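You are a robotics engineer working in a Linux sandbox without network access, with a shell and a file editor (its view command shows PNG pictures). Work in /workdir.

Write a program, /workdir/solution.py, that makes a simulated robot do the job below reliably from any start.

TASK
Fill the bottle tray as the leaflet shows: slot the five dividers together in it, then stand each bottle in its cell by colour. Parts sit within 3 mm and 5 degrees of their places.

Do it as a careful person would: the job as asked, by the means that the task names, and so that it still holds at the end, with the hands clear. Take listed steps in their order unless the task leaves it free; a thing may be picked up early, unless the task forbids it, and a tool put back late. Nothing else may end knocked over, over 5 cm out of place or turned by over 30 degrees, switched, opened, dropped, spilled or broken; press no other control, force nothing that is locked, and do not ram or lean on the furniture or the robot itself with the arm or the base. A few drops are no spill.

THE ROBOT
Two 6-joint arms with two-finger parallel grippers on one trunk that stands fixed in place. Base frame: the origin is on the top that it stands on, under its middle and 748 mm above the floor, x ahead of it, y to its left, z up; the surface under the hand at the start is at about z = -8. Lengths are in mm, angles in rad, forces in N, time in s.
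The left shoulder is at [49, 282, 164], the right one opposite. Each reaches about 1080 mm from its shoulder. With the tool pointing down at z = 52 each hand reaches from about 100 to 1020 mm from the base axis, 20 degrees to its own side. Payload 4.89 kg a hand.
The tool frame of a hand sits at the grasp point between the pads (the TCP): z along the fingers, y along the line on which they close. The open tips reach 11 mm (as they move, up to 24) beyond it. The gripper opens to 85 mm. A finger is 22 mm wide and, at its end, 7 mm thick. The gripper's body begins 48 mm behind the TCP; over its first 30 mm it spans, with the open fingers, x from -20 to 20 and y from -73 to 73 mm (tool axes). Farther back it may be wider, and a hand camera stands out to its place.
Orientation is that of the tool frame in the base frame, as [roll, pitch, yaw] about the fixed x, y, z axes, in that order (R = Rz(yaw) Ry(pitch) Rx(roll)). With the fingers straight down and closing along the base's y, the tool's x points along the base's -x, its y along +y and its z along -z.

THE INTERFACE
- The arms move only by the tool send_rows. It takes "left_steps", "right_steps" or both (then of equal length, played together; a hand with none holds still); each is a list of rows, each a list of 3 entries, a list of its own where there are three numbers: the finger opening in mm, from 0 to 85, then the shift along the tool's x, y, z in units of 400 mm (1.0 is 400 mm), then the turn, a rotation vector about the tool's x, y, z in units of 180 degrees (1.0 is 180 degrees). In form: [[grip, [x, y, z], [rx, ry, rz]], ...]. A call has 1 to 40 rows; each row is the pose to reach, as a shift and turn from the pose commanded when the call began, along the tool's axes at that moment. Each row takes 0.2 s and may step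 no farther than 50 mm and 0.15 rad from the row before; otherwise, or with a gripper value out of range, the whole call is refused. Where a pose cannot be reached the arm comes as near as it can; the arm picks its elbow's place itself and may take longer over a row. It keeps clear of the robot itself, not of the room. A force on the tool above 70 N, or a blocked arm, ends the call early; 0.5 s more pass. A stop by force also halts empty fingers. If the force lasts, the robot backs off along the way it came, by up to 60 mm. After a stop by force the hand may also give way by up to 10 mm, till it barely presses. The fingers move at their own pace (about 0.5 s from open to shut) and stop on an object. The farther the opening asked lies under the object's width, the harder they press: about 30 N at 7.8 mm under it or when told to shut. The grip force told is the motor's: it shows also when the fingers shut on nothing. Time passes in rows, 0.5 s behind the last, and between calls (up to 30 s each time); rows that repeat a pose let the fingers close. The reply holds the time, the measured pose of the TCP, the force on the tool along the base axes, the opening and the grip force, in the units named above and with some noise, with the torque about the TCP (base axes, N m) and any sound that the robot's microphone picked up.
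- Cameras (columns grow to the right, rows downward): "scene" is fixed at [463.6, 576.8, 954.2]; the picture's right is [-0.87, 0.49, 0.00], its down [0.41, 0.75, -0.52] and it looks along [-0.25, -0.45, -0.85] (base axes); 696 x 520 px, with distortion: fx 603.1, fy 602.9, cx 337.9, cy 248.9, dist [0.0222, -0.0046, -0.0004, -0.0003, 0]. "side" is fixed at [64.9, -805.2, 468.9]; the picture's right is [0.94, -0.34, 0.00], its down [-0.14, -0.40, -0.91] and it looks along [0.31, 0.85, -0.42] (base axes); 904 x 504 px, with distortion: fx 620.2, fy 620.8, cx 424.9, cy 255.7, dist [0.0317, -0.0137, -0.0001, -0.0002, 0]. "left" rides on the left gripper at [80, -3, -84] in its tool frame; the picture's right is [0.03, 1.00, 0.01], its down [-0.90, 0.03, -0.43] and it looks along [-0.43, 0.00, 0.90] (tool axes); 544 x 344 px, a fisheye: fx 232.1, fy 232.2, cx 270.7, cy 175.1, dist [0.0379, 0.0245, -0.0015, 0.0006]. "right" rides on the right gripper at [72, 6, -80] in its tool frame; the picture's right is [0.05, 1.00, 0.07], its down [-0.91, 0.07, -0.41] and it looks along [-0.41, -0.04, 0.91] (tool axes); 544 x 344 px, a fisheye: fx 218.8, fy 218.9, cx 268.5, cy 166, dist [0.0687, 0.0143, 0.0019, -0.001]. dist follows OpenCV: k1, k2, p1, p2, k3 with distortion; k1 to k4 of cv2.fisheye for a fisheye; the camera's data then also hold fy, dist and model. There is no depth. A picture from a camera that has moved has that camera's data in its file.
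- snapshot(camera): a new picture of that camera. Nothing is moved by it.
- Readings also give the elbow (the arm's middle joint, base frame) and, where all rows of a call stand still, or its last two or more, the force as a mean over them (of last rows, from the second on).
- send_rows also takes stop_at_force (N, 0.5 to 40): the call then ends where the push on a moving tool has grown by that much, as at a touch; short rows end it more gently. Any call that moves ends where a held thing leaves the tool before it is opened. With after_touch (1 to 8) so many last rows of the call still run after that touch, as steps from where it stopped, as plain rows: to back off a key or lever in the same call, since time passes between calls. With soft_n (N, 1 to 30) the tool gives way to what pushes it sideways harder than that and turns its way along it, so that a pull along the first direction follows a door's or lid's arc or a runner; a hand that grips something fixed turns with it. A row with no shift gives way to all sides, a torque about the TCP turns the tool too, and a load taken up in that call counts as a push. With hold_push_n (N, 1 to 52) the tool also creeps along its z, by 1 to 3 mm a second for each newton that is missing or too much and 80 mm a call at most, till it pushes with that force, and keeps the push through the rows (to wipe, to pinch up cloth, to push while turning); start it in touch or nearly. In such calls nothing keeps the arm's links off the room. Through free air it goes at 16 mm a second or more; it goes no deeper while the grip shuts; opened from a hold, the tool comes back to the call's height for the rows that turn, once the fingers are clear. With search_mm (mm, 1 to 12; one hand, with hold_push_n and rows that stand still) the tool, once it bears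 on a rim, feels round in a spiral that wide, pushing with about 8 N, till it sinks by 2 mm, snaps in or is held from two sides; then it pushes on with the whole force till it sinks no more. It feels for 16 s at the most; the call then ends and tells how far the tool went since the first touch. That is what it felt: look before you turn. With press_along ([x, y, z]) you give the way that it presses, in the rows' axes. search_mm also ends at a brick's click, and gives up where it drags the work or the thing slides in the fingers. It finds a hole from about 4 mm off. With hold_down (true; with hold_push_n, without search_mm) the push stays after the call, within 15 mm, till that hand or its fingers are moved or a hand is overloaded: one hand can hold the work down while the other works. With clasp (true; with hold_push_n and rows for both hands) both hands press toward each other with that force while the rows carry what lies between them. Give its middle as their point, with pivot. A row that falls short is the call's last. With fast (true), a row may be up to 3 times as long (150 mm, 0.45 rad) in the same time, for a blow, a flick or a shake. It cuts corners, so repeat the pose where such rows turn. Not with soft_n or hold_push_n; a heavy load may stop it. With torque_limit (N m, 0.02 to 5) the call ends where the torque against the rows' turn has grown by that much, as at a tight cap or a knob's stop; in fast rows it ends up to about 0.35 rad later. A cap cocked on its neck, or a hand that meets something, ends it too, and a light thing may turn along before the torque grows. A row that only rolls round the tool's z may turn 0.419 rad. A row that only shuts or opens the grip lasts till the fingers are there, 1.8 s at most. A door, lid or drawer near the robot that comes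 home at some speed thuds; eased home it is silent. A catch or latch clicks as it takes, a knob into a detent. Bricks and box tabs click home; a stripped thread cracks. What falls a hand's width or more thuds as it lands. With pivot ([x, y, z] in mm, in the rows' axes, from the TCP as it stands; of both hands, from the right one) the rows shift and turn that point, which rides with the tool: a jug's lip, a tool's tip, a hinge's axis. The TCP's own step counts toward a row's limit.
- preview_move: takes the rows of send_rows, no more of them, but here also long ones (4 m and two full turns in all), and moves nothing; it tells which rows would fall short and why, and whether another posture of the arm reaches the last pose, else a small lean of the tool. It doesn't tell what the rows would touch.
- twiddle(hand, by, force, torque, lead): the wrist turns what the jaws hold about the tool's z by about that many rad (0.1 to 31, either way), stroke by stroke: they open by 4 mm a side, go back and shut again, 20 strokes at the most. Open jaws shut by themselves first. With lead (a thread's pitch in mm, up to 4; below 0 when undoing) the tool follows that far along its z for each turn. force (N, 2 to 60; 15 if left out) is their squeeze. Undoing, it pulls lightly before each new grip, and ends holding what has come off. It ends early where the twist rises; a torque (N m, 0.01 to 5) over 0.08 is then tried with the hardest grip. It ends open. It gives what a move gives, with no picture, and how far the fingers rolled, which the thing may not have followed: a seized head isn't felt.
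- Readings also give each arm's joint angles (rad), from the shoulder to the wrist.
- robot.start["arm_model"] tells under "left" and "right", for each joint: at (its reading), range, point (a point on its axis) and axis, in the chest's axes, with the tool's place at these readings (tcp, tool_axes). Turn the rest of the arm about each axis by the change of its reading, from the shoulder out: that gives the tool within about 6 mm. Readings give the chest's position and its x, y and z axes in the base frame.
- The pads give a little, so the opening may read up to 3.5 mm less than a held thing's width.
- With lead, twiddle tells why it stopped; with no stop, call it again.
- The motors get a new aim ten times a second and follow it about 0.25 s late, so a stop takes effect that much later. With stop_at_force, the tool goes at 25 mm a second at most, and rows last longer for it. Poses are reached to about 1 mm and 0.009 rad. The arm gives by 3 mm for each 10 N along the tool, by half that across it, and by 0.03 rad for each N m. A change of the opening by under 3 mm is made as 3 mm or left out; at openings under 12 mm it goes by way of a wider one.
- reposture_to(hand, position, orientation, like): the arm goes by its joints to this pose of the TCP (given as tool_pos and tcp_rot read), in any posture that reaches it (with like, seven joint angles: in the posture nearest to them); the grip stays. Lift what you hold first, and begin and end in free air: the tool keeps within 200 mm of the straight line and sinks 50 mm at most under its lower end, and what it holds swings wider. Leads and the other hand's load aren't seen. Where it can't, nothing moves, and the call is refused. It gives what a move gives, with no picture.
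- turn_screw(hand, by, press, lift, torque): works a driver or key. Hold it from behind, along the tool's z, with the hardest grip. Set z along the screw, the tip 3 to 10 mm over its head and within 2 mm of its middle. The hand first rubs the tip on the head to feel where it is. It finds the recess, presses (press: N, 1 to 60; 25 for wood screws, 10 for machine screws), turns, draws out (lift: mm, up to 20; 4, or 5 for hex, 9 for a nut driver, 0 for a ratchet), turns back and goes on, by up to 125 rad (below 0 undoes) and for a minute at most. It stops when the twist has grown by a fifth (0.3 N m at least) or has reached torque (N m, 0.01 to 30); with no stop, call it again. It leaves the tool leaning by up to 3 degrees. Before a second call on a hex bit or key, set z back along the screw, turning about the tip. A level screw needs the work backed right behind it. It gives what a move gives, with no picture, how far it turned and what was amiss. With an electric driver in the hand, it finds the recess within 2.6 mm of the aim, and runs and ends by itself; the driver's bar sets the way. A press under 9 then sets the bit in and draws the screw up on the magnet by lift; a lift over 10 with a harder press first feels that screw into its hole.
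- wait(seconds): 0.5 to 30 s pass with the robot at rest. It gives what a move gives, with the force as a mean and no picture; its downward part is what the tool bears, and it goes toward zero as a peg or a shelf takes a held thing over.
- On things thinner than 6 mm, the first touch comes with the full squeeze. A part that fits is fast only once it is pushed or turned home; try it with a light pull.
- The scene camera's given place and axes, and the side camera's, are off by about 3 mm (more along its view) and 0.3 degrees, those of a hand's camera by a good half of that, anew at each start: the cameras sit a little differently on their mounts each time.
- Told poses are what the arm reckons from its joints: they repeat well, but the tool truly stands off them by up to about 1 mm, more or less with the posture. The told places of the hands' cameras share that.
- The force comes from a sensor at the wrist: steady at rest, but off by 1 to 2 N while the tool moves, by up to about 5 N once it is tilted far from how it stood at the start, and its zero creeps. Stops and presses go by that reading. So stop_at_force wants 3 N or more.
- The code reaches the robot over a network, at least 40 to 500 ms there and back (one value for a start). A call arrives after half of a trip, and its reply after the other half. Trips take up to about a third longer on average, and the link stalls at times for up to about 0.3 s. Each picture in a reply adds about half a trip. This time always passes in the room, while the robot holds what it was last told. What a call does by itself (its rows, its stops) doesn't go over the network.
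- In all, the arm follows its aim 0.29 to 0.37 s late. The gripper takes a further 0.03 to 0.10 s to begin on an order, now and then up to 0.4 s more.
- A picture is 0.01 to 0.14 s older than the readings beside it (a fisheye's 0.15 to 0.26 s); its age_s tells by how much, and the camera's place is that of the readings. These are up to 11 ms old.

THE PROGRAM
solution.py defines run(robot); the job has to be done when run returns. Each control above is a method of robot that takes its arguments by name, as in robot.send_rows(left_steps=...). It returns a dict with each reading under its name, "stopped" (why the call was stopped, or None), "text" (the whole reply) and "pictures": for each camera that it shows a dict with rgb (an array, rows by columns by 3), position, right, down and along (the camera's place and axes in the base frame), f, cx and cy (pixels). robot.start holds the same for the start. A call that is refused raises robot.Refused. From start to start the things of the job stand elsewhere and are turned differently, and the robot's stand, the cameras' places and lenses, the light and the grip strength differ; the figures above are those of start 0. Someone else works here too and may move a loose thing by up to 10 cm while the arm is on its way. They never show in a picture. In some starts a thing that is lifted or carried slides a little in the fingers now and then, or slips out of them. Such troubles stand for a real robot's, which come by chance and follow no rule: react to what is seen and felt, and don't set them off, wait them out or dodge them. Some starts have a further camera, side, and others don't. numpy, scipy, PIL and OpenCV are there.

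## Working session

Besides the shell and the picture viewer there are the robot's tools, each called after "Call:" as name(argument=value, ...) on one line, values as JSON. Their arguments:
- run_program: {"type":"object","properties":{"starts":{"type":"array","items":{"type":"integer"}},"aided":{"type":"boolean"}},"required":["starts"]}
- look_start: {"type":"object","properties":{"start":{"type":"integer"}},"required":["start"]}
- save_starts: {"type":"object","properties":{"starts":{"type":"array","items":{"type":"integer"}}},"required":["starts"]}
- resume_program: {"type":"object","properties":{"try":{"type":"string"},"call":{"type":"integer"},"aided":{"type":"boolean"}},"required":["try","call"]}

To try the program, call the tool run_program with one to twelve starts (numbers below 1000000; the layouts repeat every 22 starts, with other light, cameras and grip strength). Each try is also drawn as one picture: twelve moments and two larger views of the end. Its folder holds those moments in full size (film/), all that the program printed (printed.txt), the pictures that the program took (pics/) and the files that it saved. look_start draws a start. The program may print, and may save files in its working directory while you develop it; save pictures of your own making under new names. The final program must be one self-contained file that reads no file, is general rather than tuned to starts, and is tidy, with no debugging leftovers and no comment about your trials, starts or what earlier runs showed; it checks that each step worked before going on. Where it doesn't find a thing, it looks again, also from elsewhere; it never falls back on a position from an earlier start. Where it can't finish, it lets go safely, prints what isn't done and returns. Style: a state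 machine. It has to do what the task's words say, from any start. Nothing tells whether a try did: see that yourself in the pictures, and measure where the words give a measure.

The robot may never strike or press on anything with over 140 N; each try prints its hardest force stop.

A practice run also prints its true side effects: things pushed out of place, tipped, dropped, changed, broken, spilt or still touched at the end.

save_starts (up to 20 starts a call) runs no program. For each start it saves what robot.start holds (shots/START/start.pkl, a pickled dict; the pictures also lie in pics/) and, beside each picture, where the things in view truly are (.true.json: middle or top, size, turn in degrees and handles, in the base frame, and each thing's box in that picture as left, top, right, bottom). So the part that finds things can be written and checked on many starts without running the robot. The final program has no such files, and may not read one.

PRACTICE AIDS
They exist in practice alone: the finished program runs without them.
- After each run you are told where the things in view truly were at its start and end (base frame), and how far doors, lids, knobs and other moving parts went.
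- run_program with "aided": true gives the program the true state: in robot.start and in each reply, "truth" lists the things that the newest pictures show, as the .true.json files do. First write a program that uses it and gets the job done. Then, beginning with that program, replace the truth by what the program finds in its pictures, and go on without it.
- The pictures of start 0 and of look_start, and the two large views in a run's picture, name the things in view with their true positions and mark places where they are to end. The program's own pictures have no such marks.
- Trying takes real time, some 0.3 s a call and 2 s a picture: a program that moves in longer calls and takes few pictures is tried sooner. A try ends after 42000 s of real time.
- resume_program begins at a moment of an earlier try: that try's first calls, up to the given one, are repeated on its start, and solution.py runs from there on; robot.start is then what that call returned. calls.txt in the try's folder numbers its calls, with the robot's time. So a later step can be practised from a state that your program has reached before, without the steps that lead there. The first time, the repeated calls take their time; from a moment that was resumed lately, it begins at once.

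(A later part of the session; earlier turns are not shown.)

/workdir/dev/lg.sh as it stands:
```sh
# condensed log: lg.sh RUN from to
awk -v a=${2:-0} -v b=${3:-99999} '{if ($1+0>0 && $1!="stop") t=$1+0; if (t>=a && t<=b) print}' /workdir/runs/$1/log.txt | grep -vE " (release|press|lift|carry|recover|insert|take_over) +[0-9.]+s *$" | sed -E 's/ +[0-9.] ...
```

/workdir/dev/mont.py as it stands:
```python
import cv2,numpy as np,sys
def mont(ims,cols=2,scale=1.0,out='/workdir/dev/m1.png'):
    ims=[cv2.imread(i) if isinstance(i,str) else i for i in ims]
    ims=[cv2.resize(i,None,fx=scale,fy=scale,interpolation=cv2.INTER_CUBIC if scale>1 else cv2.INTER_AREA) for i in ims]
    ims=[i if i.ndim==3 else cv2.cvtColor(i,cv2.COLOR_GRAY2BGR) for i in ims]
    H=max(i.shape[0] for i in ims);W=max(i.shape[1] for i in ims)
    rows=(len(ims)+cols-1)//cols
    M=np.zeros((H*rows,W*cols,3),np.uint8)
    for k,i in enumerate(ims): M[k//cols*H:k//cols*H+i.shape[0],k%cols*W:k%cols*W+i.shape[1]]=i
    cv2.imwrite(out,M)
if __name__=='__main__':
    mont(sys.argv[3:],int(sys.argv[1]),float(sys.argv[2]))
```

```bash
cd /workdir/dev; cat debug.py; sh lg.sh 018_start31 0 330
```

```text
# ======================= development wrapper (not part of the final program)
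import pickle, time, traceback
np.set_printoptions(precision=1, suppress=True, linewidth=200)
TRUE_NAME = {'floor polish bottle': 'red bottle', 'lemon oil bottle': 'yellow bottle', 'pine wash bottle': 'green bottle', 'rinse aid bottle': 'blue bottle', 'silver dip bottle': 'white bottle'}
INJECT = [dict(short=0.7, bottle=0.35, most=6,until=5)]
LOG = open('log.txt', 'w')
def log(*a): print(*a, file=LOG, flush=True)
def run(robot):
    if int(abs(robot.start['left_tool_pos'][0]) * 10) % 2: robot.start['pictures'].pop('side', None); log('no side camera')
    job = Job(robot); hands, bench = job.hands, job.bench; shots = []; cur = {'state': '', 'truth': [], 'fits': []}
    def picture(camera):
        rep = robot.snapshot(camera=camera); p = rep['pictures'][camera]; cur['truth'] = (cur['truth'] if cur.get('t') == hands.reading['time_s'] else []) + (rep.get('truth') or []); cur['t'] = hands.reading['time_s']
        q = dict(p); q['rgb'] = cv2.imencode('.png', p['rgb'])[1]
        shots.append(dict(cam=camera, tag=cur['state'], pic=q, at={h: hands.at(h) for h in HANDS}, width={h: hands.width(h) for h in HANDS}, truth=rep.get('truth'),
                          things=[(t.kind, t.at.copy(), t.colour) for t in bench.things()], table=bench.table, mounts={k: m.copy() for k, m in bench.mounts.items()},
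                          placed=[bool(p.part) for p in bench.places], focus=job.focus, part=job.move and (job.move.part.kind, job.move.part.colour),
                          load={h: l and l.at.copy() for h, l in hands.load.items()}))
        return p
    hands.picture = picture
    fit_init = Fit.__init__
    def logged(self, *a, **k):
        fit_init(self, *a, **k); cur['fits'].append(self)
    Fit.__init__ = logged
    follow = hands.follow
    def follow_logged(hand, way, **k):
        s = follow(hand, way, **k)
        snd = [l for l in hands.reading['text'].split('\n') if 'sound' in l.lower() or 'heard' in l.lower()]
        if s or snd or 'hold_push_n' in k or job.move and job.move.grip.slack and cur['state'] in ('grasp', 'lift') and hands.opening[hand] == 0: log('      stop', hand, hands.at(hand)[:3, 3], 'F', hands.force(hand), 'w', hands.width(hand), (s or '')[:40], snd + [l[50:] for l in hands.reading['text'].split('\n') if 'out of reach' in l], 'short %.1f' % (hands.at(hand)[2, 3] - way[-1][2, 3]))
        return s
    hands.follow = follow_logged
    reaches = hands.reaches
    def reaches_logged(hand, way):
        ok = reaches(hand, way)
        if not ok: log('      stop PREVIEW', hand, way[0][:3, 3], way[-1][:3, 3], len(way), robot.preview_move(**hands.rows(hand, np.array(way)[:40], True))['text'][:200])
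        return ok
    hands.reaches = reaches_logged
    rng = np.random.default_rng(int(abs(robot.start['right_tool_pos'][0] + robot.start['pictures']['left']['f']) * 100)); send = robot.send_rows; inj = {'load': None, 'left': None, 'n': 0}
    odds = INJECT[rng.integers(len(INJECT))] if INJECT and robot.start['left_tool_pos'][1] < 700 else dict(until=5); log('inject', odds)
    class Proxy:
        def __getattr__(self, n): return getattr(robot, n)
        def send_rows(self, **k):
            m = job.move; key = m and m.hand + '_steps'
            if m and hands.load[m.hand] and key in k and cur['state'] in ('grasp', 'lift', 'carry'):
                if inj['load'] is not hands.load[m.hand]:
                    inj['load'] = hands.load[m.hand]; inj['left'] = int(rng.integers(*odds.get('rows', (2, 14)))) if rng.random() < odds.get(m.part.kind, 0) and inj['n'] < odds.get('most', 99) and cur['state'] != 'carry' and bench.rests(m.part) else None
                if inj['left'] is not None:
                    rows = k[key]; n = inj['left']; inj['left'] -= len(rows)
                    if n < len(rows):
                        inj['left'] = None; inj['n'] += 1; rows = rows[:n] + [[m.grip.width + 14] + r[1:] for r in (rows[n:] + rows[-1:] * 3)[:3]]
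                        send(**{key: rows}); rep = send(**{key: [[0.0, [0, 0, 0], [0, 0, 0]]]}); rep['stopped'] = 'INJECTED: the held thing left the tool'; return rep
            return send(**k)
    hands.robot = Proxy()
    hands.robot.Refused = robot.Refused
    def err(t):
        name = 'bottle tray' if t.kind == 'tray' else t.name
        c = [x for x in cur['truth'] if TRUE_NAME.get(x['name'], x['name']) == name]
        if not c: return ''
        x = min(c[::-1], key=lambda x: np.linalg.norm(t.middle - x['centre']))
        return 'err%s tilt %.1f/%s' % (t.middle - x['centre'], np.degrees(t.tilt), x.get('tilt'))
    state = job.survey
    try:
        while state:
            name = cur['state'] = state.__name__; cur['fits'] = []; cur['truth'] = []; t0 = time.time(); n0 = len(shots)
            state = job.step(state); m = job.move; out = ''
            own = [f for f in cur['fits'] if m and (f.thing is m.part or f.thing.at is m.part.at)]; tf = [f for f in cur['fits'] if f.thing.kind == 'tray']
            fs = lambda F: ' '.join('%.2f/%.2f/%d' % (f.support, f.end_support, f.count) for f in F[-2:])
            if name in ('survey', 'calibrate', 'search', 'inspect', 'examine') and bench.tray: out = 'table %.1f tray %s %s missing %s leaflet %s %s' % (bench.table, err(bench.tray), fs(tf), [s for s in STOCK if bench.missing(*s)], bench.knows_cells(), [(p.name, p.middle, err(p)) for p in bench.loose if not bench.rests(p)]) + (' leads %s' % [l.middle for l in job.leads] if job.leads else '')
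            if name in ('choose', 'hand_over') and m: out = '%s at %s by %s w%d p%s dir%s cost %.1f %s%s ' % (m.part.name, m.part.middle, m.hand, m.grip.width, m.grip.point[::2], m.grip.tool[:3, 2], m.cost, 'RELAY' * (m.end_spin is None) + 'skew%.2f' % (m.grip.slack / 22) * bool(m.grip.slack), 'ENGAGED' * int(m.engaged))
            if name in ('approach', 'align', 'hand_over', 'show') and own: out += '%s %s d%s' % (err(m.part), fs(own), own[-1].state[:6] * [1, 1, 1, 57, 57, 57])
            if name == 'align' and m: out += ' n%d %s' % (len(cur['fits']), 'W' if m.watched else '-')
            if name in ('align', 'check') and tf: out += ' | tray %s %s' % (err(bench.tray).split('tilt')[0], fs(tf))
            if name == 'check' and own: out += ' off %s %s true %s' % (own[-1].state[:2], fs(own), err(m.part))
            if odds.get('until') and sum(bool(p.part) for p in bench.places) >= odds['until'] and name == 'check': state = job.finish
            log('%5.0f %3d %-9s %4.1fs %s' % (hands.reading['time_s'], n0, name, time.time() - t0, out))
    except Exception:
        log(traceback.format_exc()); print(traceback.format_exc()[-600:])
    finally:
        Fit.__init__ = fit_init
        pickle.dump(dict(shots=shots, start={k: v for k, v in robot.start.items() if k != 'pictures'}), open('shots.pkl', 'wb'))
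no side camera
inject {'until': 5}
 18 0 survey miss [] []
 39 6 calibrate miss [] []
 39 9 choose long at [ 320.9 1359.8 30.3] by left w4 p[48. 46.] dir[-0.5 -0. -0.9] cost 24.1 skew0.13 
 48 9 approach err[ 1.3 0.9 -1.7] tilt 0.0/0 0.89/0.69/156 d[ 0.5 0.1 0. 0. -0. -0.1]
 stop left [ 266.6 1356.3 60.9] F [-0.9 1.6 1.2] w 4.0 [] short 0.6
 56 10 grasp 
 stop left [ 267. 1339.5 144.4] F [0.8 1.2 1. ] w 4.0 [] short 0.2
 74 10 show err[ 0. -0.2 -0.1] tilt 0.6/0 0.73/0.89/288 d[ 1.7 -0. 0.5 -0.4 0.7 0. ]
 75 12 align err[ 0.1 -0.3 0.1] tilt 0.3/1 0.74/0.15/288 d[ 0. -0. -0. -0.2 -0. -0.1] n35 - 
 stop left [ 336.2 1107.2 56.4] F [-1. -0.5 0.5] w 4.0 the force [] short 6.6
 89 16 check off [ 0.1 -0.1] 0.77/1.00/170 true err[ 0.5 -0.1 -1.5] tilt 0.0/0
 89 17 choose short at [ 323.4 1287.6 38.3] by left w4 p[20. 58.] dir[-0.3 -0. -1. ] cost 9.7 
 98 17 approach err[ 4.5 0.1 -1.7] tilt 0.0/4 0.65/0.11/94 d[ 1.9 -4.6 0. -0. 0. -2.5]
 98 18 choose 
 110 18 search miss [] []
 110 23 examine miss [] []
 110 23 choose short at [ 321.2 1281.3 38.3] by left w4 p[20. 58.] dir[-0.3 -0. -1. ] cost 9.7 
 117 23 approach err[ 4.1 -1.4 -1.7] tilt 0.0/4 0.82/0.43/93 d[ 3.9 0.2 -0. 0. 0. 0.2]
 125 24 grasp 
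 138 24 show err[ 0.9 0.4 -0.4] tilt 0.9/0 0.75/0.98/144 d[3.7 0.1 0.9 0.2 1.1 0.1]
 141 26 align err[ 5.9 -4.7 -9.2] tilt 0.2/5 0.91/0.99/43 d[ 0. -0.1 -0. 0.2 -0. -0.2] n38 - 
 stop left [ 328.1 1143.3 113. ] F [ 0.4 -0.2 0.6] w 4.0 the force [] short 43.9
 149 32 show 
 149 32 align err[ 7.2 -4.8 -9.2] tilt 0.4/5 0.89/0.11/35 d[ 0. 0.2 -0. 0.1 0. 0.1] n32 - 
 stop left [ 328.1 1142.8 112.3] F [0.6 0.6 1.2] w 4.0 the force [] short 43.2
 154 34 show 
 154 34 align err[ 6.7 -5.3 -9. ] tilt 0.2/4 0.89/0.11/35 d[ 0. -0.3 -0. 0.1 0. 0. ] n32 - 
 stop left [ 326.1 1144.3 112.1] F [0.1 1.2 1.2] w 4.0 the force [] short 43.3
 160 36 show 
 164 36 align err[ 13.9 -10.1 -17. ] tilt 0.5/10 0.92/0.60/37 d[ 0. -0.1 0. 0.2 -0. 0.2] n67 - 
 stop left [ 317.6 1150.6 113.8] F [0.2 0.6 1.7] w 4.0 the force [] short 38.8
 170 42 show 
 176 42 align err[ 14.5 -9.3 -24.4] tilt 0.1/15 0.82/0.92/43 d[-0. 0.2 0. 0.1 -0. 0.2] n99 - 
 stop left [ 301.4 1158.3 112.2] F [ 1.1 -0.1 1. ] w 4.0 the force [] short 33.2
 182 50 show 
 183 50 align err[ 14.8 -8.9 -23.9] tilt 0.4/14 0.91/0.94/43 d[-0. -0.1 0. 0.2 -0. 0.1] n6 - 
 stop left [ 295.2 1164. 111.9] F [ 0.7 -0.2 0.5] w 4.0 the force [] short 33.6
 189 54 show 
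 195 54 align err[ 15.7 -7.5 -23.8] tilt 0.2/15 0.80/0.89/57 d[-0. 0.2 0.1 0.1 -0. 0.1] n12 - 
 stop left [ 268. 1174.7 112.8] F [0.9 0.2 0.9] w 4.0 the force [] short 34.1
 200 62 show 
 200 62 align err[ 16.4 -6.6 -24.2] tilt 0.4/15 0.77/0.88/67 d[-0. 0.1 0.1 0.1 -0. 0. ] n3 - 
 stop left [ 266.3 1174.7 112.3] F [0.6 0.9 0.7] w 4.0 the force [] short 33.5
 205 64 show 
 212 64 align err[ 16.5 -6.6 -24.3] tilt 0.5/15 0.71/0.84/75 d[ 0. -0. -0. 0. 0. -0.] n12 - 
 stop left [ 246. 1169.2 112.1] F [0.6 0.8 0.6] w 4.0 the force [] short 32.3
 216 72 show 
 218 72 align err[ 16.5 -4.8 -23.6] tilt 0.2/15 0.70/0.81/77 d[-0. 0.2 0. 0.1 -0. 0.1] n6 - 
 stop left [ 239.8 1175.7 112.8] F [ 1.8 -0.7 0.5] w 4.0 the force [] short 34.5
 stop left [ 274.1 1153.4 118.7] F [2.1 0. 2.8] w 0.0 the force [] short 33.7
 234 76 check 
 234 77 choose 
 248 77 search miss [('short', None)] [] leads [([ 258.6, 1167.1, 62.8])]
 272 82 examine miss [] [('short', ([ 258.6, 1167.1, 62.6]), 'err[ 0.6 0.1 -1.4] tilt 17.7/18')]
 272 87 examine miss [] [('short', ([ 258.6, 1167.1, 62.6]), '')]
 272 87 choose short at [ 258.6 1167.1 62.6] by left w4 p[20. 58.] dir[ 0. -0. -1.] cost 2.9 
 278 87 approach err[-0. -0.3 -1.7] tilt 17.6/18 0.93/0.99/86 d[-0.3 -0.7 -0.3 -1.5 -0.1 -0.5]
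 285 88 grasp 
 295 88 show err[ 0.3 0.1 -0.6] tilt 0.2/0 0.82/0.55/131 d[ 0.5 0. 0.7 -0.1 0.2 0.1]
 297 90 align err[-7.8 3. -7.6] tilt 0.4/0 0.71/0.67/116 d[ 0. 0.1 -0. -0.1 0. 0.3] n35 - 
 stop left [ 290.5 1154.6 137.5] F [-0.6 0.2 2.9] w 4.0 the force [] short 66.5
 308 94 show err[-6.7 -4.4 -6.7] tilt 4.7/0 0.68/0.65/131 d[ 1.5 0.1 -0.1 -0.5 4.6 0.1]
 311 96 align err[ 0.8 -1.2 -7.4] tilt 0.1/5 0.77/0.75/103 d[-0. 0.3 0. 0. 0. 0.2] n35 - 
 stop left [ 277. 1159.1 135.8] F [-0.7 1.7 2.5] w 4.0 the force [] short 64.4
 323 100 show err[ 0.8 0.5 -1.3] tilt 4.7/5 0.96/0.99/132 d[-1.7 0.2 7.5 0.5 0.7 -0.3]
 323 102 align n7 - 
```

```bash
cd /workdir/dev; cat parts/20_plan.py parts/30_view.py
```

```text
# ---------------------------------------------------------------------------- free ways

ROW_SHIFT, ROW_TURN = 42.0, 0.135
ROBOT_MARGIN = 8.0
CLEARANCE = 18.0
NO_REACH = -999.0


class Space:
    """What one arm has to keep clear of, with its opening and its load (balls, tool frame)."""

    def __init__(self, arm, now, opening, table, things, robot_balls, load=None):
        self.arm, self.table, self.robot_balls = arm, table, np.vstack([MAST, robot_balls])
        self.tool = tool_balls(opening) if load is None else np.vstack([tool_balls(opening), load])
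        self.boxes = [box for thing in things if thing.kind != "bottle" for box in self.boxes_of(thing)]
        self.bottles = [thing.balls() for thing in things if thing.kind == "bottle"]
        self.shoulder_gaps = np.minimum(self.gaps_to_things(arm.solve(now[None])[2][0][:, 4:], []) - 4, 0)

    @staticmethod
    def boxes_of(thing):
        """A thing's boxes; the leaflet also has its prop, and behind that the wall."""
        if thing.kind != "leaflet":
            return thing.boxes()
        foot = pose(thing.at[:3, 3], Z * yaw_of(thing.at))
        rear = apply(foot, [(-210, 200, 0), (210, 200, 0)])[:, 0].max()
        return thing.boxes() + [(foot @ pose((0, 135, 45)), np.array([205.0, 65, 55])),
                                (foot @ pose((0, 165, 100)), np.array([205.0, 35, 110])),
                                (pose((rear + 160, 0, 0)), np.array([100.0, 3000, 3000]))]

    def gaps_to_things(self, balls, boxes):
        gaps = [gap_to_box(balls, box) for box in boxes] + [gap_to_balls(balls, bottle) for bottle in self.bottles]
        return np.stack(gaps + [(balls[..., 2] - balls[..., 3]).min(1) - self.table], -1)

    def gaps(self, poses):
        """At each pose, the gap to each obstacle. The shoulder may stay as near to a thing as it is now."""
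        _, possible, (upper, middle, lower) = self.arm.solve(poses)
        upper, middle, lower = upper[possible], middle[possible], lower[possible]
        tool = carried(poses[possible], self.tool)
        hand = np.concatenate([lower, tool], 1)
        moving = np.concatenate([middle, hand], 1)
        gaps = np.column_stack([
            gap_to_balls(hand, upper) - ROBOT_MARGIN, gap_to_balls(tool, middle),
            gap_to_balls(np.concatenate([upper, moving], 1), self.robot_balls) - ROBOT_MARGIN,
            self.gaps_to_things(upper[:, 4:], []) - self.shoulder_gaps, self.gaps_to_things(moving, self.boxes)])
        result = np.full((len(poses), gaps.shape[1]), NO_REACH)
        result[possible] = gaps
        return result

    def room(self, poses):
        """The least gap at each pose."""
        poses = np.array(poses)
        return np.concatenate([[]] + [self.gaps(poses[k:k + 100]).min(1) for k in range(0, len(poses), 100)])

    def ground_tracks(self, a, b):
        """Ways from a to b as seen from above: straight, round the arm's base, and bowed."""
        share = np.linspace(0, 1, 41)[:, None]
        centre = self.arm.base[:2]
        straight = a + share * (b - a)
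        polar = np.array([(np.hypot(*p), np.arctan2(p[1], p[0])) for p in (a - centre, b - centre)])
        radius, angle = (polar[0] + share * (polar[1] - polar[0])).T
        outward = np.stack([np.cos(angle), np.sin(angle)], -1)
        bow = np.sin(np.pi * share)
        aside = unit(np.array([a[1] - b[1], b[0] - a[0]]))
        return ([straight] + [centre + (radius[:, None] + by * bow) * outward for by in (0, 80)]
                + [straight + by * bow * aside for by in (70, -70, 160, -160)])

    def way_over(self, first, last, track, height):
        """Up to the height, along the track while turning, and down: poses one row apart."""
        lower, upper = np.maximum([first[2, 3], last[2, 3]], height)
        length = np.hypot(np.linalg.norm(np.diff(track, axis=0), axis=1).sum(), upper - lower)
        joints = self.arm.solve(np.stack([first, last]))[0]
        turn = abs(np.diff(joints[:, 5] - joints[:, 0])[0]) + angle_between(first[:3, 2], last[:3, 2])
        share = np.linspace(0, 1, int(max(length / ROW_SHIFT, turn / ROW_TURN)) + 2)
        along = [np.interp(share, np.linspace(0, 1, len(track)), track[:, k]) for k in (0, 1)]
        level = self.arm.poses_along(np.stack(along + [lower + share * (upper - lower)], -1), first, last, share)
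        return np.array(line(first, level[0]) + list(level[1:]) + line(level[-1], last))

    def way_out(self, at):
        """The pose itself or, if that is cramped, a roomier one a short way up and aside."""
        steps = [np.array([20 * np.cos(angle), 20 * np.sin(angle), 15]) for angle in np.arange(8) * np.pi / 4]
        rooms = np.min([self.room([pose(times * step) @ at for step in steps]) for times in (1, 2, 3)], axis=0)
        return pose(3 * steps[rooms.argmax()]) @ at if self.room([at])[0] < min(rooms.max(), 2 * CLEARANCE) else at

    def route(self, first, last):
        """A free way between two poses, or None."""
        way = self.plain_route(first, last)
        if way is None and self.room([last])[0] > -ROBOT_MARGIN:
            way = self.plain_route(self.way_out(first), self.way_out(last))
            return None if way is None else np.array([self.way_out(first), *way, last])
        return way

    def plain_route(self, first, last):
        """The shortest free way up, over and down, if possible above the bottles' height; or None."""
        ends = self.gaps(np.stack([first, last]))
        if ends[1, 0] == NO_REACH:
            return None
        tool = carried(np.stack([first, last]), self.tool)
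        depth = (np.array([first[2, 3], last[2, 3]]) - (tool[..., 2] - tool[..., 3]).min(1)).max()
        over = self.table + BOTTLE_HEIGHT + CLEARANCE + 2 + depth
        heights = [over + rise for rise in (0, 45, 100, 170, 250, -40, -90)]
        if np.linalg.norm((first - last)[:2, 3]) < 30:
            heights.insert(0, self.table)
        best, best_spare = None, -CLEARANCE
        for height in heights:
            tracks = self.ground_tracks(first[:2, 3], last[:2, 3])
            for way in sorted((self.way_over(first, last, track, height) for track in tracks), key=len):
                away = np.stack([np.linalg.norm(way[:, :2, 3] - end[:2, 3], axis=1) for end in (first, last)])
                eased = ends[:, None] - 2 + away[..., None] * np.where(ends[:, None] == NO_REACH, 10.0, 0.1)
                wanted, gaps = np.minimum(eased.min(0), CLEARANCE), self.gaps(way)
                spare = (gaps - wanted).min()
                if spare >= 0:
                    return way
                if spare > best_spare and (gaps >= np.minimum(wanted, 2)).all():
                    best, best_spare = way, spare
        return best


def line(first, last, shift=ROW_SHIFT, turn=ROW_TURN):
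    """Poses on the straight way from the first (left out) to the last."""
    step = inverse(first) @ last
    move, twist = step[:3, 3], turn_of(step)
    count = max(1, int(np.ceil(max(np.linalg.norm(move) / shift, np.linalg.norm(twist) / turn) - 1e-6)))
    return [first @ pose(move * k / count, twist * k / count) for k in range(1, count + 1)]


class Driver:
    """Talks to the robot in base-frame poses and keeps its newest readings."""

    def __init__(self, robot):
        self.robot = robot
        self.reading = dict(robot.start)
        self.aim = {hand: self.at(hand) for hand in HANDS}
        self.opening = {hand: min(85.0, self.width(hand)) for hand in HANDS}

    def at(self, hand):
        T = pose(self.reading[hand + "_tool_pos"])
        T[:3, :3] = Rotation.from_euler("xyz", self.reading[hand + "_tcp_rot"]).as_matrix()
        return T

    def width(self, hand):
        return self.reading[hand + "_grip_width"]

    def force(self, hand):
        return np.array(self.reading[hand + "_wrist_force"])

    def rows(self, hand, poses, unwound=False):
        """The poses as rows; unwound, their turns run on past a half turn."""
        steps = inverse(self.aim[hand]) @ np.array(poses)
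        turns = turn_of(steps) / np.pi
        for before, turn in zip(turns, turns[1:]) if unwound else ():
            turn -= 2 * unit(turn) * (np.linalg.norm(turn - before) > 1)
        return {hand + "_steps": [[float(self.opening[hand]), (step[:3, 3] / 400).tolist(), turn.tolist()]
                                  for step, turn in zip(steps, turns)]}

    def reaches(self, hand, way):
        """Whether the robot expects to get through these poses."""
        picked = np.unique(np.linspace(0, len(way) - 1, 40).round().astype(int))
        return "fall short" not in self.robot.preview_move(**self.rows(hand, way[picked], unwound=True))["text"]

    def follow(self, hand, way, row=49.0, **options):
        """Moves the hand through the poses, no more than so far a row; returns why it stopped early, or None."""
        poses = []
        for target in way:
            poses += line(poses[-1] if poses else self.aim[hand], target, row, 0.148)
        for first in range(0, len(poses), 40):
            part = poses[first:first + 40]
            reply = self.robot.send_rows(**self.rows(hand, part), **options)
            self.reading.update(reply)
            stop = reply["stopped"] or ("out of reach" if "out of reach" in reply["text"] else None)
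            self.aim[hand] = self.at(hand) if stop or "hold_push_n" in options else part[-1]
            if stop:
                return stop
        return None

    def settle(self, hand, goal):
        """Moves straight to a near pose and takes out what the arm falls short of it."""
        for _ in range(3):
            self.aim[hand] = self.at(hand)
            miss = inverse(self.aim[hand]) @ goal
            if np.linalg.norm(miss[:3, 3]) < 0.35 and np.linalg.norm(turn_of(miss)) < 0.003:
                break
            stop = self.follow(hand, [goal], row=20.0)
            if stop:
                return stop
        return None

    def grip(self, hand, opening):
        self.opening[hand] = opening
        self.follow(hand, [self.aim[hand]])
        return self.width(hand)

    def picture(self, camera):
        return self.robot.snapshot(camera=camera)["pictures"][camera]


# ---------------------------------------------------------------------------- pictures

HUES = {"red": 1, "yellow": 45, "green": 129, "blue": 216, "card": 30}
GAMMA = 2.0
FREE_SIGHT = 9000.0


def hsv_of(rgb):
    hsv = cv2.cvtColor(np.ascontiguousarray(rgb, np.float32).reshape(1, -1, 3), cv2.COLOR_RGB2HSV)
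    return np.moveaxis(hsv.reshape(rgb.shape), -1, 0)


def likeness(rgb, colour):
    """How far, from 0 to 1, balanced pixels look like a bottle's colour or like card."""
    hue, saturation, value = hsv_of(rgb)
    if colour == "white":
        return np.clip((0.25 - saturation) / 0.08, 0, 1) * np.clip((value - 0.25) / 0.15, 0, 1)
    off = np.abs((hue - HUES[colour] + 180) % 360 - 180)
    return np.clip((22 - off) / 6, 0, 1) * np.clip((saturation - 0.19) / 0.1, 0, 1) * np.clip(value / 0.06 - 1, 0, 1)


def colour_of(rgb):
    """The bottle colour that is nearest to one balanced pixel."""
    hue, saturation, _ = hsv_of(rgb)
    return "white" if saturation < 0.17 else min(COLOURS[:-1], key=lambda name: abs((hue - HUES[name] + 180) % 360 - 180))


def gripper_outline(opening):
    """Convex pieces that cover the gripper, as clouds of points in the tool frame."""
    tip, pad = tip_reach(opening), opening / 2
    sections = [(11.5, [(pad, tip), (pad + 14, tip - 3), (pad + 14, tip - 40), (pad, tip - 40)]),
                (20, [(pad, tip - 38), (pad + 14, tip - 38), (22, -90), (5, -90)]),
                (15, [(pad + 5, tip - 36), (pad + 29, tip - 42), (72, -75), (20, -90)]),
                (20, [(0, -46), (30, -46), (45, -90), (0, -90)])]
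    pieces = []
    for side, (half, corners) in itertools.product((-1, 1), sections):
        points = np.array([(x, side * y, z) for x in (-half, half) for y, z in corners])
        pieces.append(((points[:, None] + points[None]) / 2).reshape(-1, 3))
    return pieces


class View:
    """A picture with its camera, balanced so that the table reads about 1 in every channel."""

    def __init__(self, camera, picture, mount, table, arm_balls, tool=None, opening=None):
        self.camera, self.lens, self.mount, self.tool = camera, picture, mount, tool
        self.hand = camera in HANDS
        self.told = pose(picture["position"])
        axes = np.array([picture["right"], picture["down"], picture["along"]]).T
        self.told[:3, :3] = Rotation.from_matrix(axes).as_matrix()
        self.rgb = picture["rgb"].astype(np.float32)
        height, width = self.rgb.shape[:2]
        self.sight = np.pad(self.distances_to(arm_balls)[3:-3, 3:-3], 3)
        self.gripper = np.zeros((height, width), np.uint8)
        if self.hand:
            rows, columns = np.indices((height, width))
            self.sight *= np.hypot(columns - picture["cx"], rows - picture["cy"]) < 0.475 * width
            for piece in gripper_outline(opening):
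                hull = cv2.convexHull(self.project(apply(tool, piece)).round().astype(np.int32))
                cv2.fillConvexPoly(self.gripper, hull, 1)
            self.gripper = cv2.erode(cv2.dilate(self.gripper, np.ones((13, 13), np.uint8)), np.ones((9, 9), np.uint8))
        self.rgb /= self.table_colour(table)
        self.light = self.rgb ** GAMMA

    @property
    def frame(self):
        """The camera's pose: the told one, put right by what is known of its mount's error."""
        return self.told @ pose(self.mount[:3], self.mount[3:])

    def detach(self):
        """Gives this view a mount error of its own, to be fitted without changing the camera's."""
        self.told, self.mount = self.frame, np.zeros(6)
        return self.mount

    def project(self, points):
        frame, lens = self.frame, self.lens
        x, y, z = np.moveaxis((points - frame[:3, 3]) @ frame[:3, :3], -1, 0)
        k = np.append(lens.get("dist", []), np.zeros(5))
        if lens.get("model") == "fisheye":
            radius = np.hypot(x, y) + 1e-9
            angle = np.minimum(np.arctan2(radius, z), 1.7)
            scale = angle * np.polyval([k[3], k[2], k[1], k[0], 1], angle ** 2) / radius
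            u, v = x * scale, y * scale
        else:
            depth = np.maximum(z, 0.7 * np.hypot(x, y) + 1e-6)
            x, y = x / depth, y / depth
            square = x * x + y * y
            scale = np.polyval([k[4], k[1], k[0], 1], square)
            u = x * scale + 2 * k[2] * x * y + k[3] * (square + 2 * x * x)
            v = y * scale + 2 * k[3] * x * y + k[2] * (square + 2 * y * y)
        return np.stack([lens["f"] * u + lens["cx"], lens.get("fy", lens["f"]) * v + lens["cy"]], -1) - 0.5

    @staticmethod
    def sample(image, pixels):
        """An image's values at a two-dimensional array of pixel positions."""
        pixels = pixels.astype(np.float32)
        return cv2.remap(image, pixels[..., 0], pixels[..., 1], cv2.INTER_LINEAR, borderMode=cv2.BORDER_REPLICATE)

    def distances_to(self, balls):
        """For each pixel, how far the camera sees till it meets one of the balls."""
        distances = np.full(self.rgb.shape[:2], FREE_SIGHT, np.float32)
        angles, eye = np.linspace(0, 2 * np.pi, 17)[:, None], self.told[:3, 3]
        for *centre, radius in sorted(balls, key=lambda ball: -np.linalg.norm(ball[:3] - eye)):
            ray = unit(centre - eye)
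            if ray @ self.told[:3, 2] > (0.0 if self.hand else 0.5):
                across = unit(np.cross(ray, self.told[:3, 0]))
                rim = centre + radius * (np.cos(angles) * across + np.sin(angles) * np.cross(ray, across))
                cv2.fillPoly(distances, [self.project(rim).round().astype(np.int32)], float(ray @ (centre - eye) - radius / 2))
        return distances

    def shows(self, points, pixels=None):
        """Which points lie in the picture and behind neither an arm nor the camera's own gripper."""
        pixels = (self.project(points) if pixels is None else pixels).round().astype(int)
        columns = np.clip(pixels[..., 0], 0, self.sight.shape[1] - 1)
        rows = np.clip(pixels[..., 1], 0, self.sight.shape[0] - 1)
        shown = np.linalg.norm(points - self.told[:3, 3], axis=-1) < self.sight[rows, columns]
        if self.hand:
            shown &= (self.gripper[rows, columns] == 0) | ((points - self.tool[:3, 3]) @ self.tool[:3, 0] > 11)
        return shown

    def sees(self, points, boxes=(), balls=()):
        """Which points the picture shows with no arm, box or ball in front of them."""
        eye = self.frame[:3, 3]
        seen = self.shows(points)
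        lengths = np.linalg.norm(points - eye, axis=1)
        every = np.vstack([np.zeros((0, 4)), *balls])
        along = unit(points - eye) @ (every[:, :3] - eye).T
        aside = dot(every[:, :3] - eye, every[:, :3] - eye) - along ** 2
        seen &= ~((aside < every[:, 3] ** 2) & (along > 0) & (along < lengths[:, None])).any(1)
        for frame, half in boxes:
            origin = (eye - frame[:3, 3]) @ frame[:3, :3]
            rays = (points - eye) @ frame[:3, :3] + 1e-9
            ends = np.stack([(-half - origin) / rays, (half - origin) / rays])
            enter, leave = ends.min(0).max(1), np.minimum(ends.max(0).min(1), 1)
            seen &= (leave - np.maximum(enter, 0)) * lengths < 0.3
        return seen

    def table_colour(self, table):
        eye, along = self.told[:3, 3], self.told[:3, 2]
        centre = eye if self.hand else eye + along * (table - eye[2]) / min(along[2], -0.2)
        xs, ys = np.meshgrid(np.arange(80, 520, 20), centre[1] + np.arange(-260, 261, 20))
        points = np.stack([xs.ravel(), ys.ravel(), np.full(xs.size, table)], -1)
        points = points[self.sees(points)]
        smooth = cv2.blur(self.rgb, (5, 5))
        colours = self.sample(smooth, self.project(points)[None])[0] if len(points) > 30 else smooth[self.sight == FREE_SIGHT][::50]
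        colours = colours[colours.sum(1) >= 0.6 * np.median(colours.sum(1))] + 1
        tints = np.log(colours[:, ::2] / colours[:, 1:2])
        alike = np.linalg.norm(tints[:, None] - tints[None], axis=-1) < 0.05
        votes = alike.sum(1) / (1 + (np.linalg.norm(tints, axis=1) / 0.25) ** 4)
        return np.median(colours[alike[np.argmax(votes)]], axis=0)
```

```bash
cd /workdir/dev; cat parts/40_fit.py; cat show.py; cat common.py
```

```text
# ---------------------------------------------------------------------------- fitting shapes to edges

OUTLINE, LIT = 0.0, 1.0
MOUNT_DOUBT = np.array([1.5, 1.5, 2.0, 0.003, 0.003, 0.003])
PROFILE_STEP = 0.5


def edge(a, b, outward, sort=OUTLINE, step=4.0):
    """Samples along a straight edge: point, direction, the way out of its face, and its sort."""
    a, b = np.array(a, float), np.array(b, float)
    count = max(1, round(np.linalg.norm(b - a) / step))
    points = a + (np.arange(count)[:, None] + 0.5) / count * (b - a)
    return np.hstack([points, np.tile([*unit(b - a), *outward, sort], (count, 1))])


def box_outline(size, eye, step=4.0):
    """The edges at which a box stands out from what is behind it, as seen from the eye."""
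    half, centre = size / 2, Z * size[2] / 2
    facing = lambda axis, side: side * (eye - centre)[axis] > half[axis]
    rows = []
    for (a, b, c), side_a, side_b in itertools.product(((0, 1, 2), (1, 2, 0), (2, 0, 1)), (-1, 1), (-1, 1)):
        if facing(a, side_a) != facing(b, side_b):
            out = side_a * np.eye(3)[a] + side_b * np.eye(3)[b]
            reach = np.eye(3)[c] * max(half[c] - 3, 0.5)
            middle = centre + out * half
            rows.append(edge(middle - reach, middle + reach, out, OUTLINE, step if half[c] > 3 else 0.3))
    return np.vstack(rows)


def tray_edges(eye):
    rows = [box_outline(np.array(SIZES["tray"]), eye, 8.0)]
    rows[0] = rows[0][(rows[0][:, 2] > 1) & (rows[0][:, 2] < TRAY_HEIGHT - 1)]
    for (along, out, grooves), side in itertools.product(((X, Y, GROOVES), (Y, X, (0.0,))), (-1, 1)):
        outer = Z * TRAY_HEIGHT + side * out * (TRAY_HALF @ out[:2])
        inner = Z * TRAY_HEIGHT + side * out * (TRAY_INNER @ out[:2])
        reach = along * (TRAY_HALF @ along[:2] - 2)
        rows.append(edge(outer - reach, outer + reach, side * out, LIT))
        end = TRAY_INNER @ along[:2]
        marks = [-end] + [g + s * GROOVE_MOUTH for g in grooves for s in (-1, 1)] + [end]
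        rows += [edge(inner + along * (a + 2), inner + along * (b - 2), -side * out, LIT)
                 for a, b in zip(marks[::2], marks[1::2])]
        for groove, way in itertools.product(grooves, (-1, 1)):
            lip = inner + along * (groove - way * GROOVE_MOUTH)
            if way * (lip - eye) @ along > 0.3 * (eye - lip)[2]:
                rows.append(edge(lip + side * out, lip + side * out * 4, way * along, LIT, 0.75))
    return np.vstack(rows)


def divider_edges(thing, eye):
    """A divider's outline and slots; upright, also the lit strip of its top edge."""
    half, thick, height = thing.size[0] / 2, thing.size[1] / 2, thing.size[2]
    outline = box_outline(thing.size, eye)
    slots = GROOVES if thing.kind == "long" else (0.0,)
    mouth = height if thing.kind == "long" else 0.0
    at_slot = (np.abs(outline[:, :1] - slots).min(1) < 6) & (np.abs(outline[:, 2] - mouth) < 1)
    chamfer = (np.abs(outline[:, 0]) > half - 1) * np.clip(1 - outline[:, 2] / 7, 0, 1)
    outline[:, 0] -= np.sign(outline[:, 0]) * 2.5 * chamfer
    rows = [outline[~at_slot]]
    if abs(unit(eye - Z * height / 2)[1]) > 0.6:
        low, high = sorted((abs(mouth - 7), abs(mouth - SLOT_DEPTH + 2)))
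        for slot, side in itertools.product(slots, (-1, 1)):
            x = slot + 3 * side
            y = thick * np.sign(eye[1]) * np.sign(side * (eye[0] - x))
            if abs(eye[0] - x) < 0.7 * abs(eye[1]):
                rows.append(edge((x, y, low), (x, y, high), -side * X))
    if eye[2] > height and thing.tilt < 0.7:
        rows[0] = rows[0][rows[0][:, 2] < height - 1]
        marks = [-half] + [g + s * GROOVE_MOUTH for g in slots for s in (-1, 1) if mouth] + [half]
        for a, b in zip(marks[::2], marks[1::2]):
            rows += [edge((a + 2, s * thick, height), (b - 2, s * thick, height), s * Y, LIT) for s in (-1, 1)]
            rows += [edge((x, -0.5, height), (x, 0.5, height), s * X, LIT, 0.3) for x, s in ((a, -1), (b, 1))]
    return np.vstack(rows)


def bottle_edges(eye, colour):
    """The rim of the cap, the flanks of cap and body, and the near arcs of label and foot."""
    bearing, distance = np.arctan2(eye[1], eye[0]), np.hypot(eye[0], eye[1]) + 1e-6
    rows = []
    arcs = [(CAP_RADIUS - 0.35, BOTTLE_HEIGHT, np.pi, 28), (BOTTLE_RADIUS - 1.3, 3.0, 1.1, 8)]
    if colour != "white":
        arcs.append((BOTTLE_RADIUS, 50.0, 1.1, 10))
    for radius, z, span, count in arcs:
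        angles = bearing + span * (2 * (np.arange(count) + 0.5) / count - 1)
        out = np.stack([np.cos(angles), np.sin(angles), 0 * angles], -1)
        flank_seen, from_above = out @ eye > radius + 0.1 * abs(eye[2] - z), eye[2] > z
        if z == BOTTLE_HEIGHT:
            keep, way_out = flank_seen | from_above, out if from_above else Z + 0 * out
        else:
            keep, way_out = flank_seen, 0 * out - Z
        rows.append(np.hstack([radius * out + Z * z, np.cross(Z, out), way_out, 0 * out[:, :1]])[keep])
    flanks = [(CAP_RADIUS, z, 0.0) for z in (87, 91, 95, 99)]
    flanks += [(BOTTLE_RADIUS, z, 0.0) for z in (range(8, 63, 6) if colour == "white" else (8, 12, 16, 53, 57, 61))]
    flanks += [(BOTTLE_RADIUS * np.cos(a), 64 + 19 * np.sin(a), a) for a in np.arange(0.1, 1.0, 0.08)]
    for (radius, z, slope), side in itertools.product(flanks, (-1, 1)):
        graze = (radius - (eye[2] - z) * np.tan(slope)) / distance
        if abs(graze) < 0.75:
            angle = bearing + side * np.arccos(graze)
            out = np.array([np.cos(angle), np.sin(angle), 0])
            point, normal = radius * out + Z * z, out * np.cos(slope) + Z * np.sin(slope)
            rows.append([[*point, *unit(np.cross(normal, eye - point)), *normal, OUTLINE]])
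    return np.vstack(rows)


def edges_of(thing, eye):
    """A thing's edge samples in its own frame, for an eye given in the base frame."""
    eye = apply(inverse(thing.at), eye)
    if thing.kind == "tray":
        return tray_edges(eye)
    if thing.kind == "bottle":
        return bottle_edges(eye, thing.colour)
    if thing.kind == "leaflet":
        return box_outline(thing.size, eye, 12.0)
    return divider_edges(thing, eye)


def screens(thing, others):
    """The boxes and balls that may hide a thing's edges, the tray's own walls among them."""
    boxes, balls = thing.boxes() if thing.kind == "tray" else [], []
    for other in others:
        if other is thing:
            continue
        if other.kind == "bottle":
            balls.append(other.balls() + [0, 0, 0, 2])
        else:
            boxes += [(frame, half + (other.kind != "tray") * np.array([1, 1.5, 0])) for frame, half in other.boxes()]
    return boxes, balls


def skew_rows(points, gradients):
    """How far points move along their gradients for a small shift and turn of their frame."""
    return np.hstack([gradients, np.cross(points, gradients)])


class Profiles:
    """How strong an edge each of a thing's visible edge samples finds at each offset across it."""

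    def __init__(self, thing, view, others, reach):
        frame = view.frame
        rows = edges_of(thing, frame[:3, 3])
        end_on = np.abs(dot(rows[:, 3:6], unit(rows[:, :3] - apply(inverse(thing.at), frame[:3, 3])))) > 0.93
        rows = rows[view.sees(apply(thing.at, rows[:, :3]), *screens(thing, others)) & ~end_on]
        points = apply(thing.at, rows[:, :3])
        pixels = view.project(points)
        slopes = np.stack([view.project(points + axis) - pixels for axis in np.eye(3)], -1)
        along, outward = (np.einsum("nij,nj->ni", slopes, rows[:, k:k + 3] @ thing.at[:3, :3].T) for k in (3, 6))
        across = unit(along)[:, ::-1] * [1, -1]
        across *= np.where(dot(across, outward) < 0, -1, 1)[:, None]
        gradients = np.einsum("nij,ni->nj", slopes, across)
        self.view, self.count = view, len(rows)
        self.pixels, self.across = pixels, across
        self.by_thing = skew_rows(rows[:, :3], gradients @ thing.at[:3, :3])
        self.by_mount = -skew_rows(apply(inverse(frame), points), gradients @ frame[:3, :3])
        self.strength = np.zeros((0, int(2 * reach / PROFILE_STEP) + 1))
        if not self.count:
            return
        offsets = np.arange(-reach - 2, reach + 2.1, PROFILE_STEP)
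        grid = pixels[:, None] + offsets[:, None] * across[:, None]
        light = np.mean([view.sample(view.light, grid + by * unit(along)[:, None]) for by in (-1.2, 0, 1.2)], 0)
        light = ndimage.gaussian_filter1d(light, 1.2, axis=1)
        colours = light ** (1 / GAMMA)
        bright = ndimage.maximum_filter1d(colours, 13, axis=1)[:, 4:-4] + 0.02
        change = np.linalg.norm((light[:, 5:-3] - light[:, 3:-5]) / (GAMMA * (0.8 * bright) ** (GAMMA - 1)), axis=-1)
        self.strength = change / (bright.max(-1) + 0.3) * self.fitting(thing, rows, colours[:, 1:-7], colours[:, 7:-1])

    @staticmethod
    def fitting(thing, rows, inside, outside):
        """How well the colours on the two sides suit an edge of this thing, from 0 to 1."""
        if thing.kind == "leaflet":
            return likeness(inside, "white") * (inside.sum(-1) > 2)
        if thing.colour == "white":
            return likeness(inside, "white")
        hue = np.radians(HUES[thing.colour or "card"])
        tint = np.cos(hue - np.radians([0, 120, 240]))
        depth_in, depth_out = (side @ tint / (side.max(-1) + 0.1) for side in (inside, outside))
        suits = np.clip(depth_in / (0.3 if thing.colour else 0.12) - 0.4, 0, 1)
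        lit = (inside - outside) @ [1, 0, -0.7] > 0
        return suits * np.where(rows[:, 9:] == LIT, lit, depth_in > depth_out - (0.2 if thing.colour else 0.1))


class Fit:
    """Moves a thing's pose onto the edges in the views.

    doubt is how far off the pose may be: shifts along and turns about the thing's own axes,
    about the point pivot. With mounts, the cameras' mount errors are fitted as well.
    support is the share of the visible edge samples that then lie on an edge, count their number;
    end_support is that share among the samples that tell where the thing is along its length.
    """

    def __init__(self, thing, views, others, doubt, pivot=(0, 0, 0), reach=8.0, mounts=None):
        self.thing, self.views, self.others, self.mounts = thing, views, others, mounts or {}
        self.start, self.pivot = thing.at, pose(pivot)
        self.doubt = np.concatenate([np.array(doubt) + 1e-7] + [MOUNT_DOUBT * (1 if camera in HANDS else 2) for camera in self.mounts])
        self.state = np.concatenate([np.zeros(6)] + list(self.mounts.values()))
        self.support = self.end_support = self.count = 0
        for span in (reach, 4.0, 3.0):
            if not self.improve(span, search=span == reach):
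                break

    @property
    def merit(self):
        """The support, less for a fit that rests on few samples."""
        return self.support * self.count / (self.count + 40)

    def holds(self, support=0.55, count=25):
        return self.support >= support and self.count >= count

    def linearise(self, reach):
        """The samples' edge strengths, how the samples move with the state, and their weights."""
        self.profiles = [Profiles(self.thing, view, self.others, reach) for view in self.views]
        slopes = []
        for p in self.profiles:
            own = p.by_thing.copy()
            own[:, 3:] -= np.cross(self.pivot[:3, 3], own[:, :3])
            slopes.append(np.hstack([own] + [p.by_mount * (p.view.camera == camera) for camera in self.mounts]))
        trust = [np.full(p.count, 1.0 if p.view.hand else 0.2) for p in self.profiles]
        return np.vstack([p.strength for p in self.profiles]), np.vstack(slopes), np.concatenate(trust)

    @staticmethod
    def lengthwise(slopes, trust):
        """Each sample's share in telling where the thing is along its length."""
        weights = trust * slopes[:, 0] ** 2
        return weights / (weights.sum() + 0.1)

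    def best_guess(self, strength, slopes, trust, reach):
        """The step, out of many within the doubt, that puts most samples near edges."""
        near = ndimage.gaussian_filter1d(np.tanh(strength / 0.12), 1.0, axis=1)
        chance = np.random.default_rng(0)
        step = np.zeros(len(self.state))
        weights = trust + 0.4 * trust.sum() * self.lengthwise(slopes, trust)
        for scale in (1.0, 0.4, 0.15):
            guesses = np.tile(step, (250, 1))
            guesses[1:, :6] += scale * self.doubt[:6] * chance.normal(size=(249, 6))
            columns = np.round((guesses @ slopes.T + reach) / PROFILE_STEP).astype(int)
            within = (columns >= 0) & (columns < near.shape[1])
            scores = (near[np.arange(len(near)), columns * within] * within) @ weights
            step = guesses[np.argmax(scores - 0.3 * ((guesses / self.doubt) ** 2).sum(1))]
        return step

    def improve(self, reach, search):
        strength, slopes, trust = self.linearise(reach)
        self.count = len(strength)
        if self.count < 6:
            self.support = self.end_support = 0
            return False
        left, middle, right = strength[:, :-2], strength[:, 1:-1], strength[:, 2:]
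        peaks = np.where((middle >= left) & (middle > right), middle, 0)
        places = (np.arange(1, middle.shape[1] + 1) * PROFILE_STEP - reach
                  + PROFILE_STEP * np.clip((right - left) / (2 * np.abs(2 * middle - left - right) + 1e-9), -0.5, 0.5))
        step = self.best_guess(strength, slopes, trust, reach) if search else np.zeros(len(self.state))
        samples = np.arange(self.count)
        for width in (2.0, 1.5, 1.2, 1.0, 0.8, 0.8):
            off = places - (slopes @ step)[:, None]
            chosen = np.argmax(peaks * np.exp(-0.5 * (off / (width + 0.5)) ** 2), axis=1)
            found, off = peaks[samples, chosen], off[samples, chosen]
            weights = 4 * trust * np.tanh(found / 0.08) ** 2 / (1 + (off / width) ** 2) ** 2
            normal = slopes.T @ (weights[:, None] * slopes) + np.diag(self.doubt ** -2.0)
            step = np.linalg.solve(normal, slopes.T @ (weights * places[samples, chosen]) - self.state / self.doubt ** 2)
        self.state = self.state + step
        hits = (found > 0.035) & (np.abs(off) < 1.3)
        self.support, self.end_support = np.average(hits, weights=trust), hits @ self.lengthwise(slopes, trust)
        self.thing.at = self.start @ self.pivot @ pose(self.state[:3], self.state[3:6]) @ inverse(self.pivot)
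        for k, mount in enumerate(self.mounts.values()):
            mount[:] = self.state[6 + 6 * k:12 + 6 * k]
        return True
from common import *
R=Rec(sys.argv[1]); sc=float(sys.argv[2]); kinds=sys.argv[3].split(',')
ims=[]
for k in map(int,sys.argv[4:]):
    T=R.things(k); im=draw(R.view(k),[t for t in T if t.kind in kinds],T,sc); cv2.putText(im,'%d %s'%(k,R.shots[k]['tag']),(5,20),0,0.6,(255,255,255),1); ims.append(im)
mont(ims,max(1,int(1900/ims[0].shape[1])),1)
import sys,glob,pickle,time
sys.path.insert(0,'/workdir/dev')
from mont import mont
exec(compile(''.join(open(f).read() for f in sorted(glob.glob('/workdir/dev/parts/*.py'))),'/workdir/dev/all.py','exec'))
open('/workdir/dev/all.py','w').write(''.join(open(f).read() for f in sorted(glob.glob('/workdir/dev/parts/*.py'))))
np.set_printoptions(precision=2,suppress=True,linewidth=200)
NAMES={'floor':'red','lemon':'yellow','pine':'green','rinse':'blue','silver':'white'}
def true_things(truth):
    out=[]
    for t in truth:
        kind={'bottle tray':'tray','long divider':'long','short divider':'short'}.get(t['name'],'bottle' if t['name'].endswith(' bottle') and t['name'].split()[0] in NAMES else None)
        if kind: out.append(Thing(kind,pose(t['centre'][:2]+[t['foot_top_z'][0]],Z*np.radians(t['yaw'])),NAMES.get(t['name'].split()[0])))
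    return out
def load(s):
    D=pickle.load(open(glob.glob(f'/workdir/runs/00[67]_start{s}/shots.pkl')[0],'rb'))
    arms={h:Arm(h,D['start']) for h in HANDS}; mounts={h:np.zeros(6) for h in HANDS+('scene',)}; V=[]
    for x in D['shots']:
        h=x['cam'] if x['cam'] in HANDS else None
        balls=np.vstack([arms[a].balls(x['at'][a],x['width'][a]) if a!=h else arms[a].solve(x['at'][a][None])[2][0][0] for a in HANDS])
        v=View(x['cam'],x['pic'],mounts[x['cam']],-4,balls,x['at'].get(h),x['width'].get(h)); v.tag=x['tag']; V.append(v)
    return V,true_things(D['truth']),mounts
def draw(view,things,others=(),scale=2,crop=None,gain=140):
    im=cv2.resize(np.clip(view.rgb[...,::-1]*gain,0,255).astype(np.uint8),None,fx=scale,fy=scale,interpolation=cv2.INTER_CUBIC)
    for c in cv2.findContours(cv2.resize(view.gripper|(view.sight<9000).astype(np.uint8),None,fx=scale,fy=scale),cv2.RETR_LIST,cv2.CHAIN_APPROX_NONE)[0]: cv2.drawContours(im,[c],-1,(120,60,0),1)
    P=[]
    for t in things:
        p=Profiles(t,view,others,3.0)
        for px,st in zip(p.pixels,p.strength):
            q=(px+0.5)*scale-0.5; P.append(q); cv2.circle(im,tuple((q*16).round().astype(int)),12,(0,255,0) if st[4:9].max()>0.035 and 3<st.argmax()<9 else (255,0,255),-1,cv2.LINE_AA,4)
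    if crop and P:
        c=np.mean([np.min(P,0),np.max(P,0)],0).astype(int); x0=max(0,c[0]-crop[0]//2); y0=max(0,c[1]-crop[1]//2); im=im[y0:y0+crop[1],x0:x0+crop[0]]
    return im[::-1,::-1].copy() if view.hand else im
STARTS=[1,2,3,4,5,6,7,9,10,11,16,18,21,41]
class Rec:
    def __init__(s,name):
        s.D=pickle.load(open(glob.glob(f'/workdir/runs/{name}/shots.pkl')[0],'rb')); s.shots=s.D['shots']; s.arms={h:Arm(h,s.D['start']) for h in HANDS}
    def view(s,k,mounts=None):
        x=s.shots[k]; h=x['cam'] if x['cam'] in HANDS else None; p=dict(x['pic']); p['rgb']=cv2.imdecode(p['rgb'],1)
        balls=np.vstack([s.arms[a].balls(x['at'][a],x['width'][a]) if a!=h else s.arms[a].solve(x['at'][a][None])[2][0][0] for a in HANDS])
        v=View(x['cam'],p,(mounts or x['mounts'])[x['cam']],x['table'],balls,x['at'].get(h),x['width'].get(h)); v.tag=x['tag']; return v
    def things(s,k):
        x=s.shots[k]; T=[Thing(*t) for t in x['things']]
        return T+[Thing(x['part'][0],x['at'][h]@l,x['part'][1]) for h,l in x['load'].items() if l is not None]
    def truth(s,k): return [(t['name'],t['centre'],t['yaw'],t.get('tilt')) for t in s.shots[k]['truth'] or []]
```

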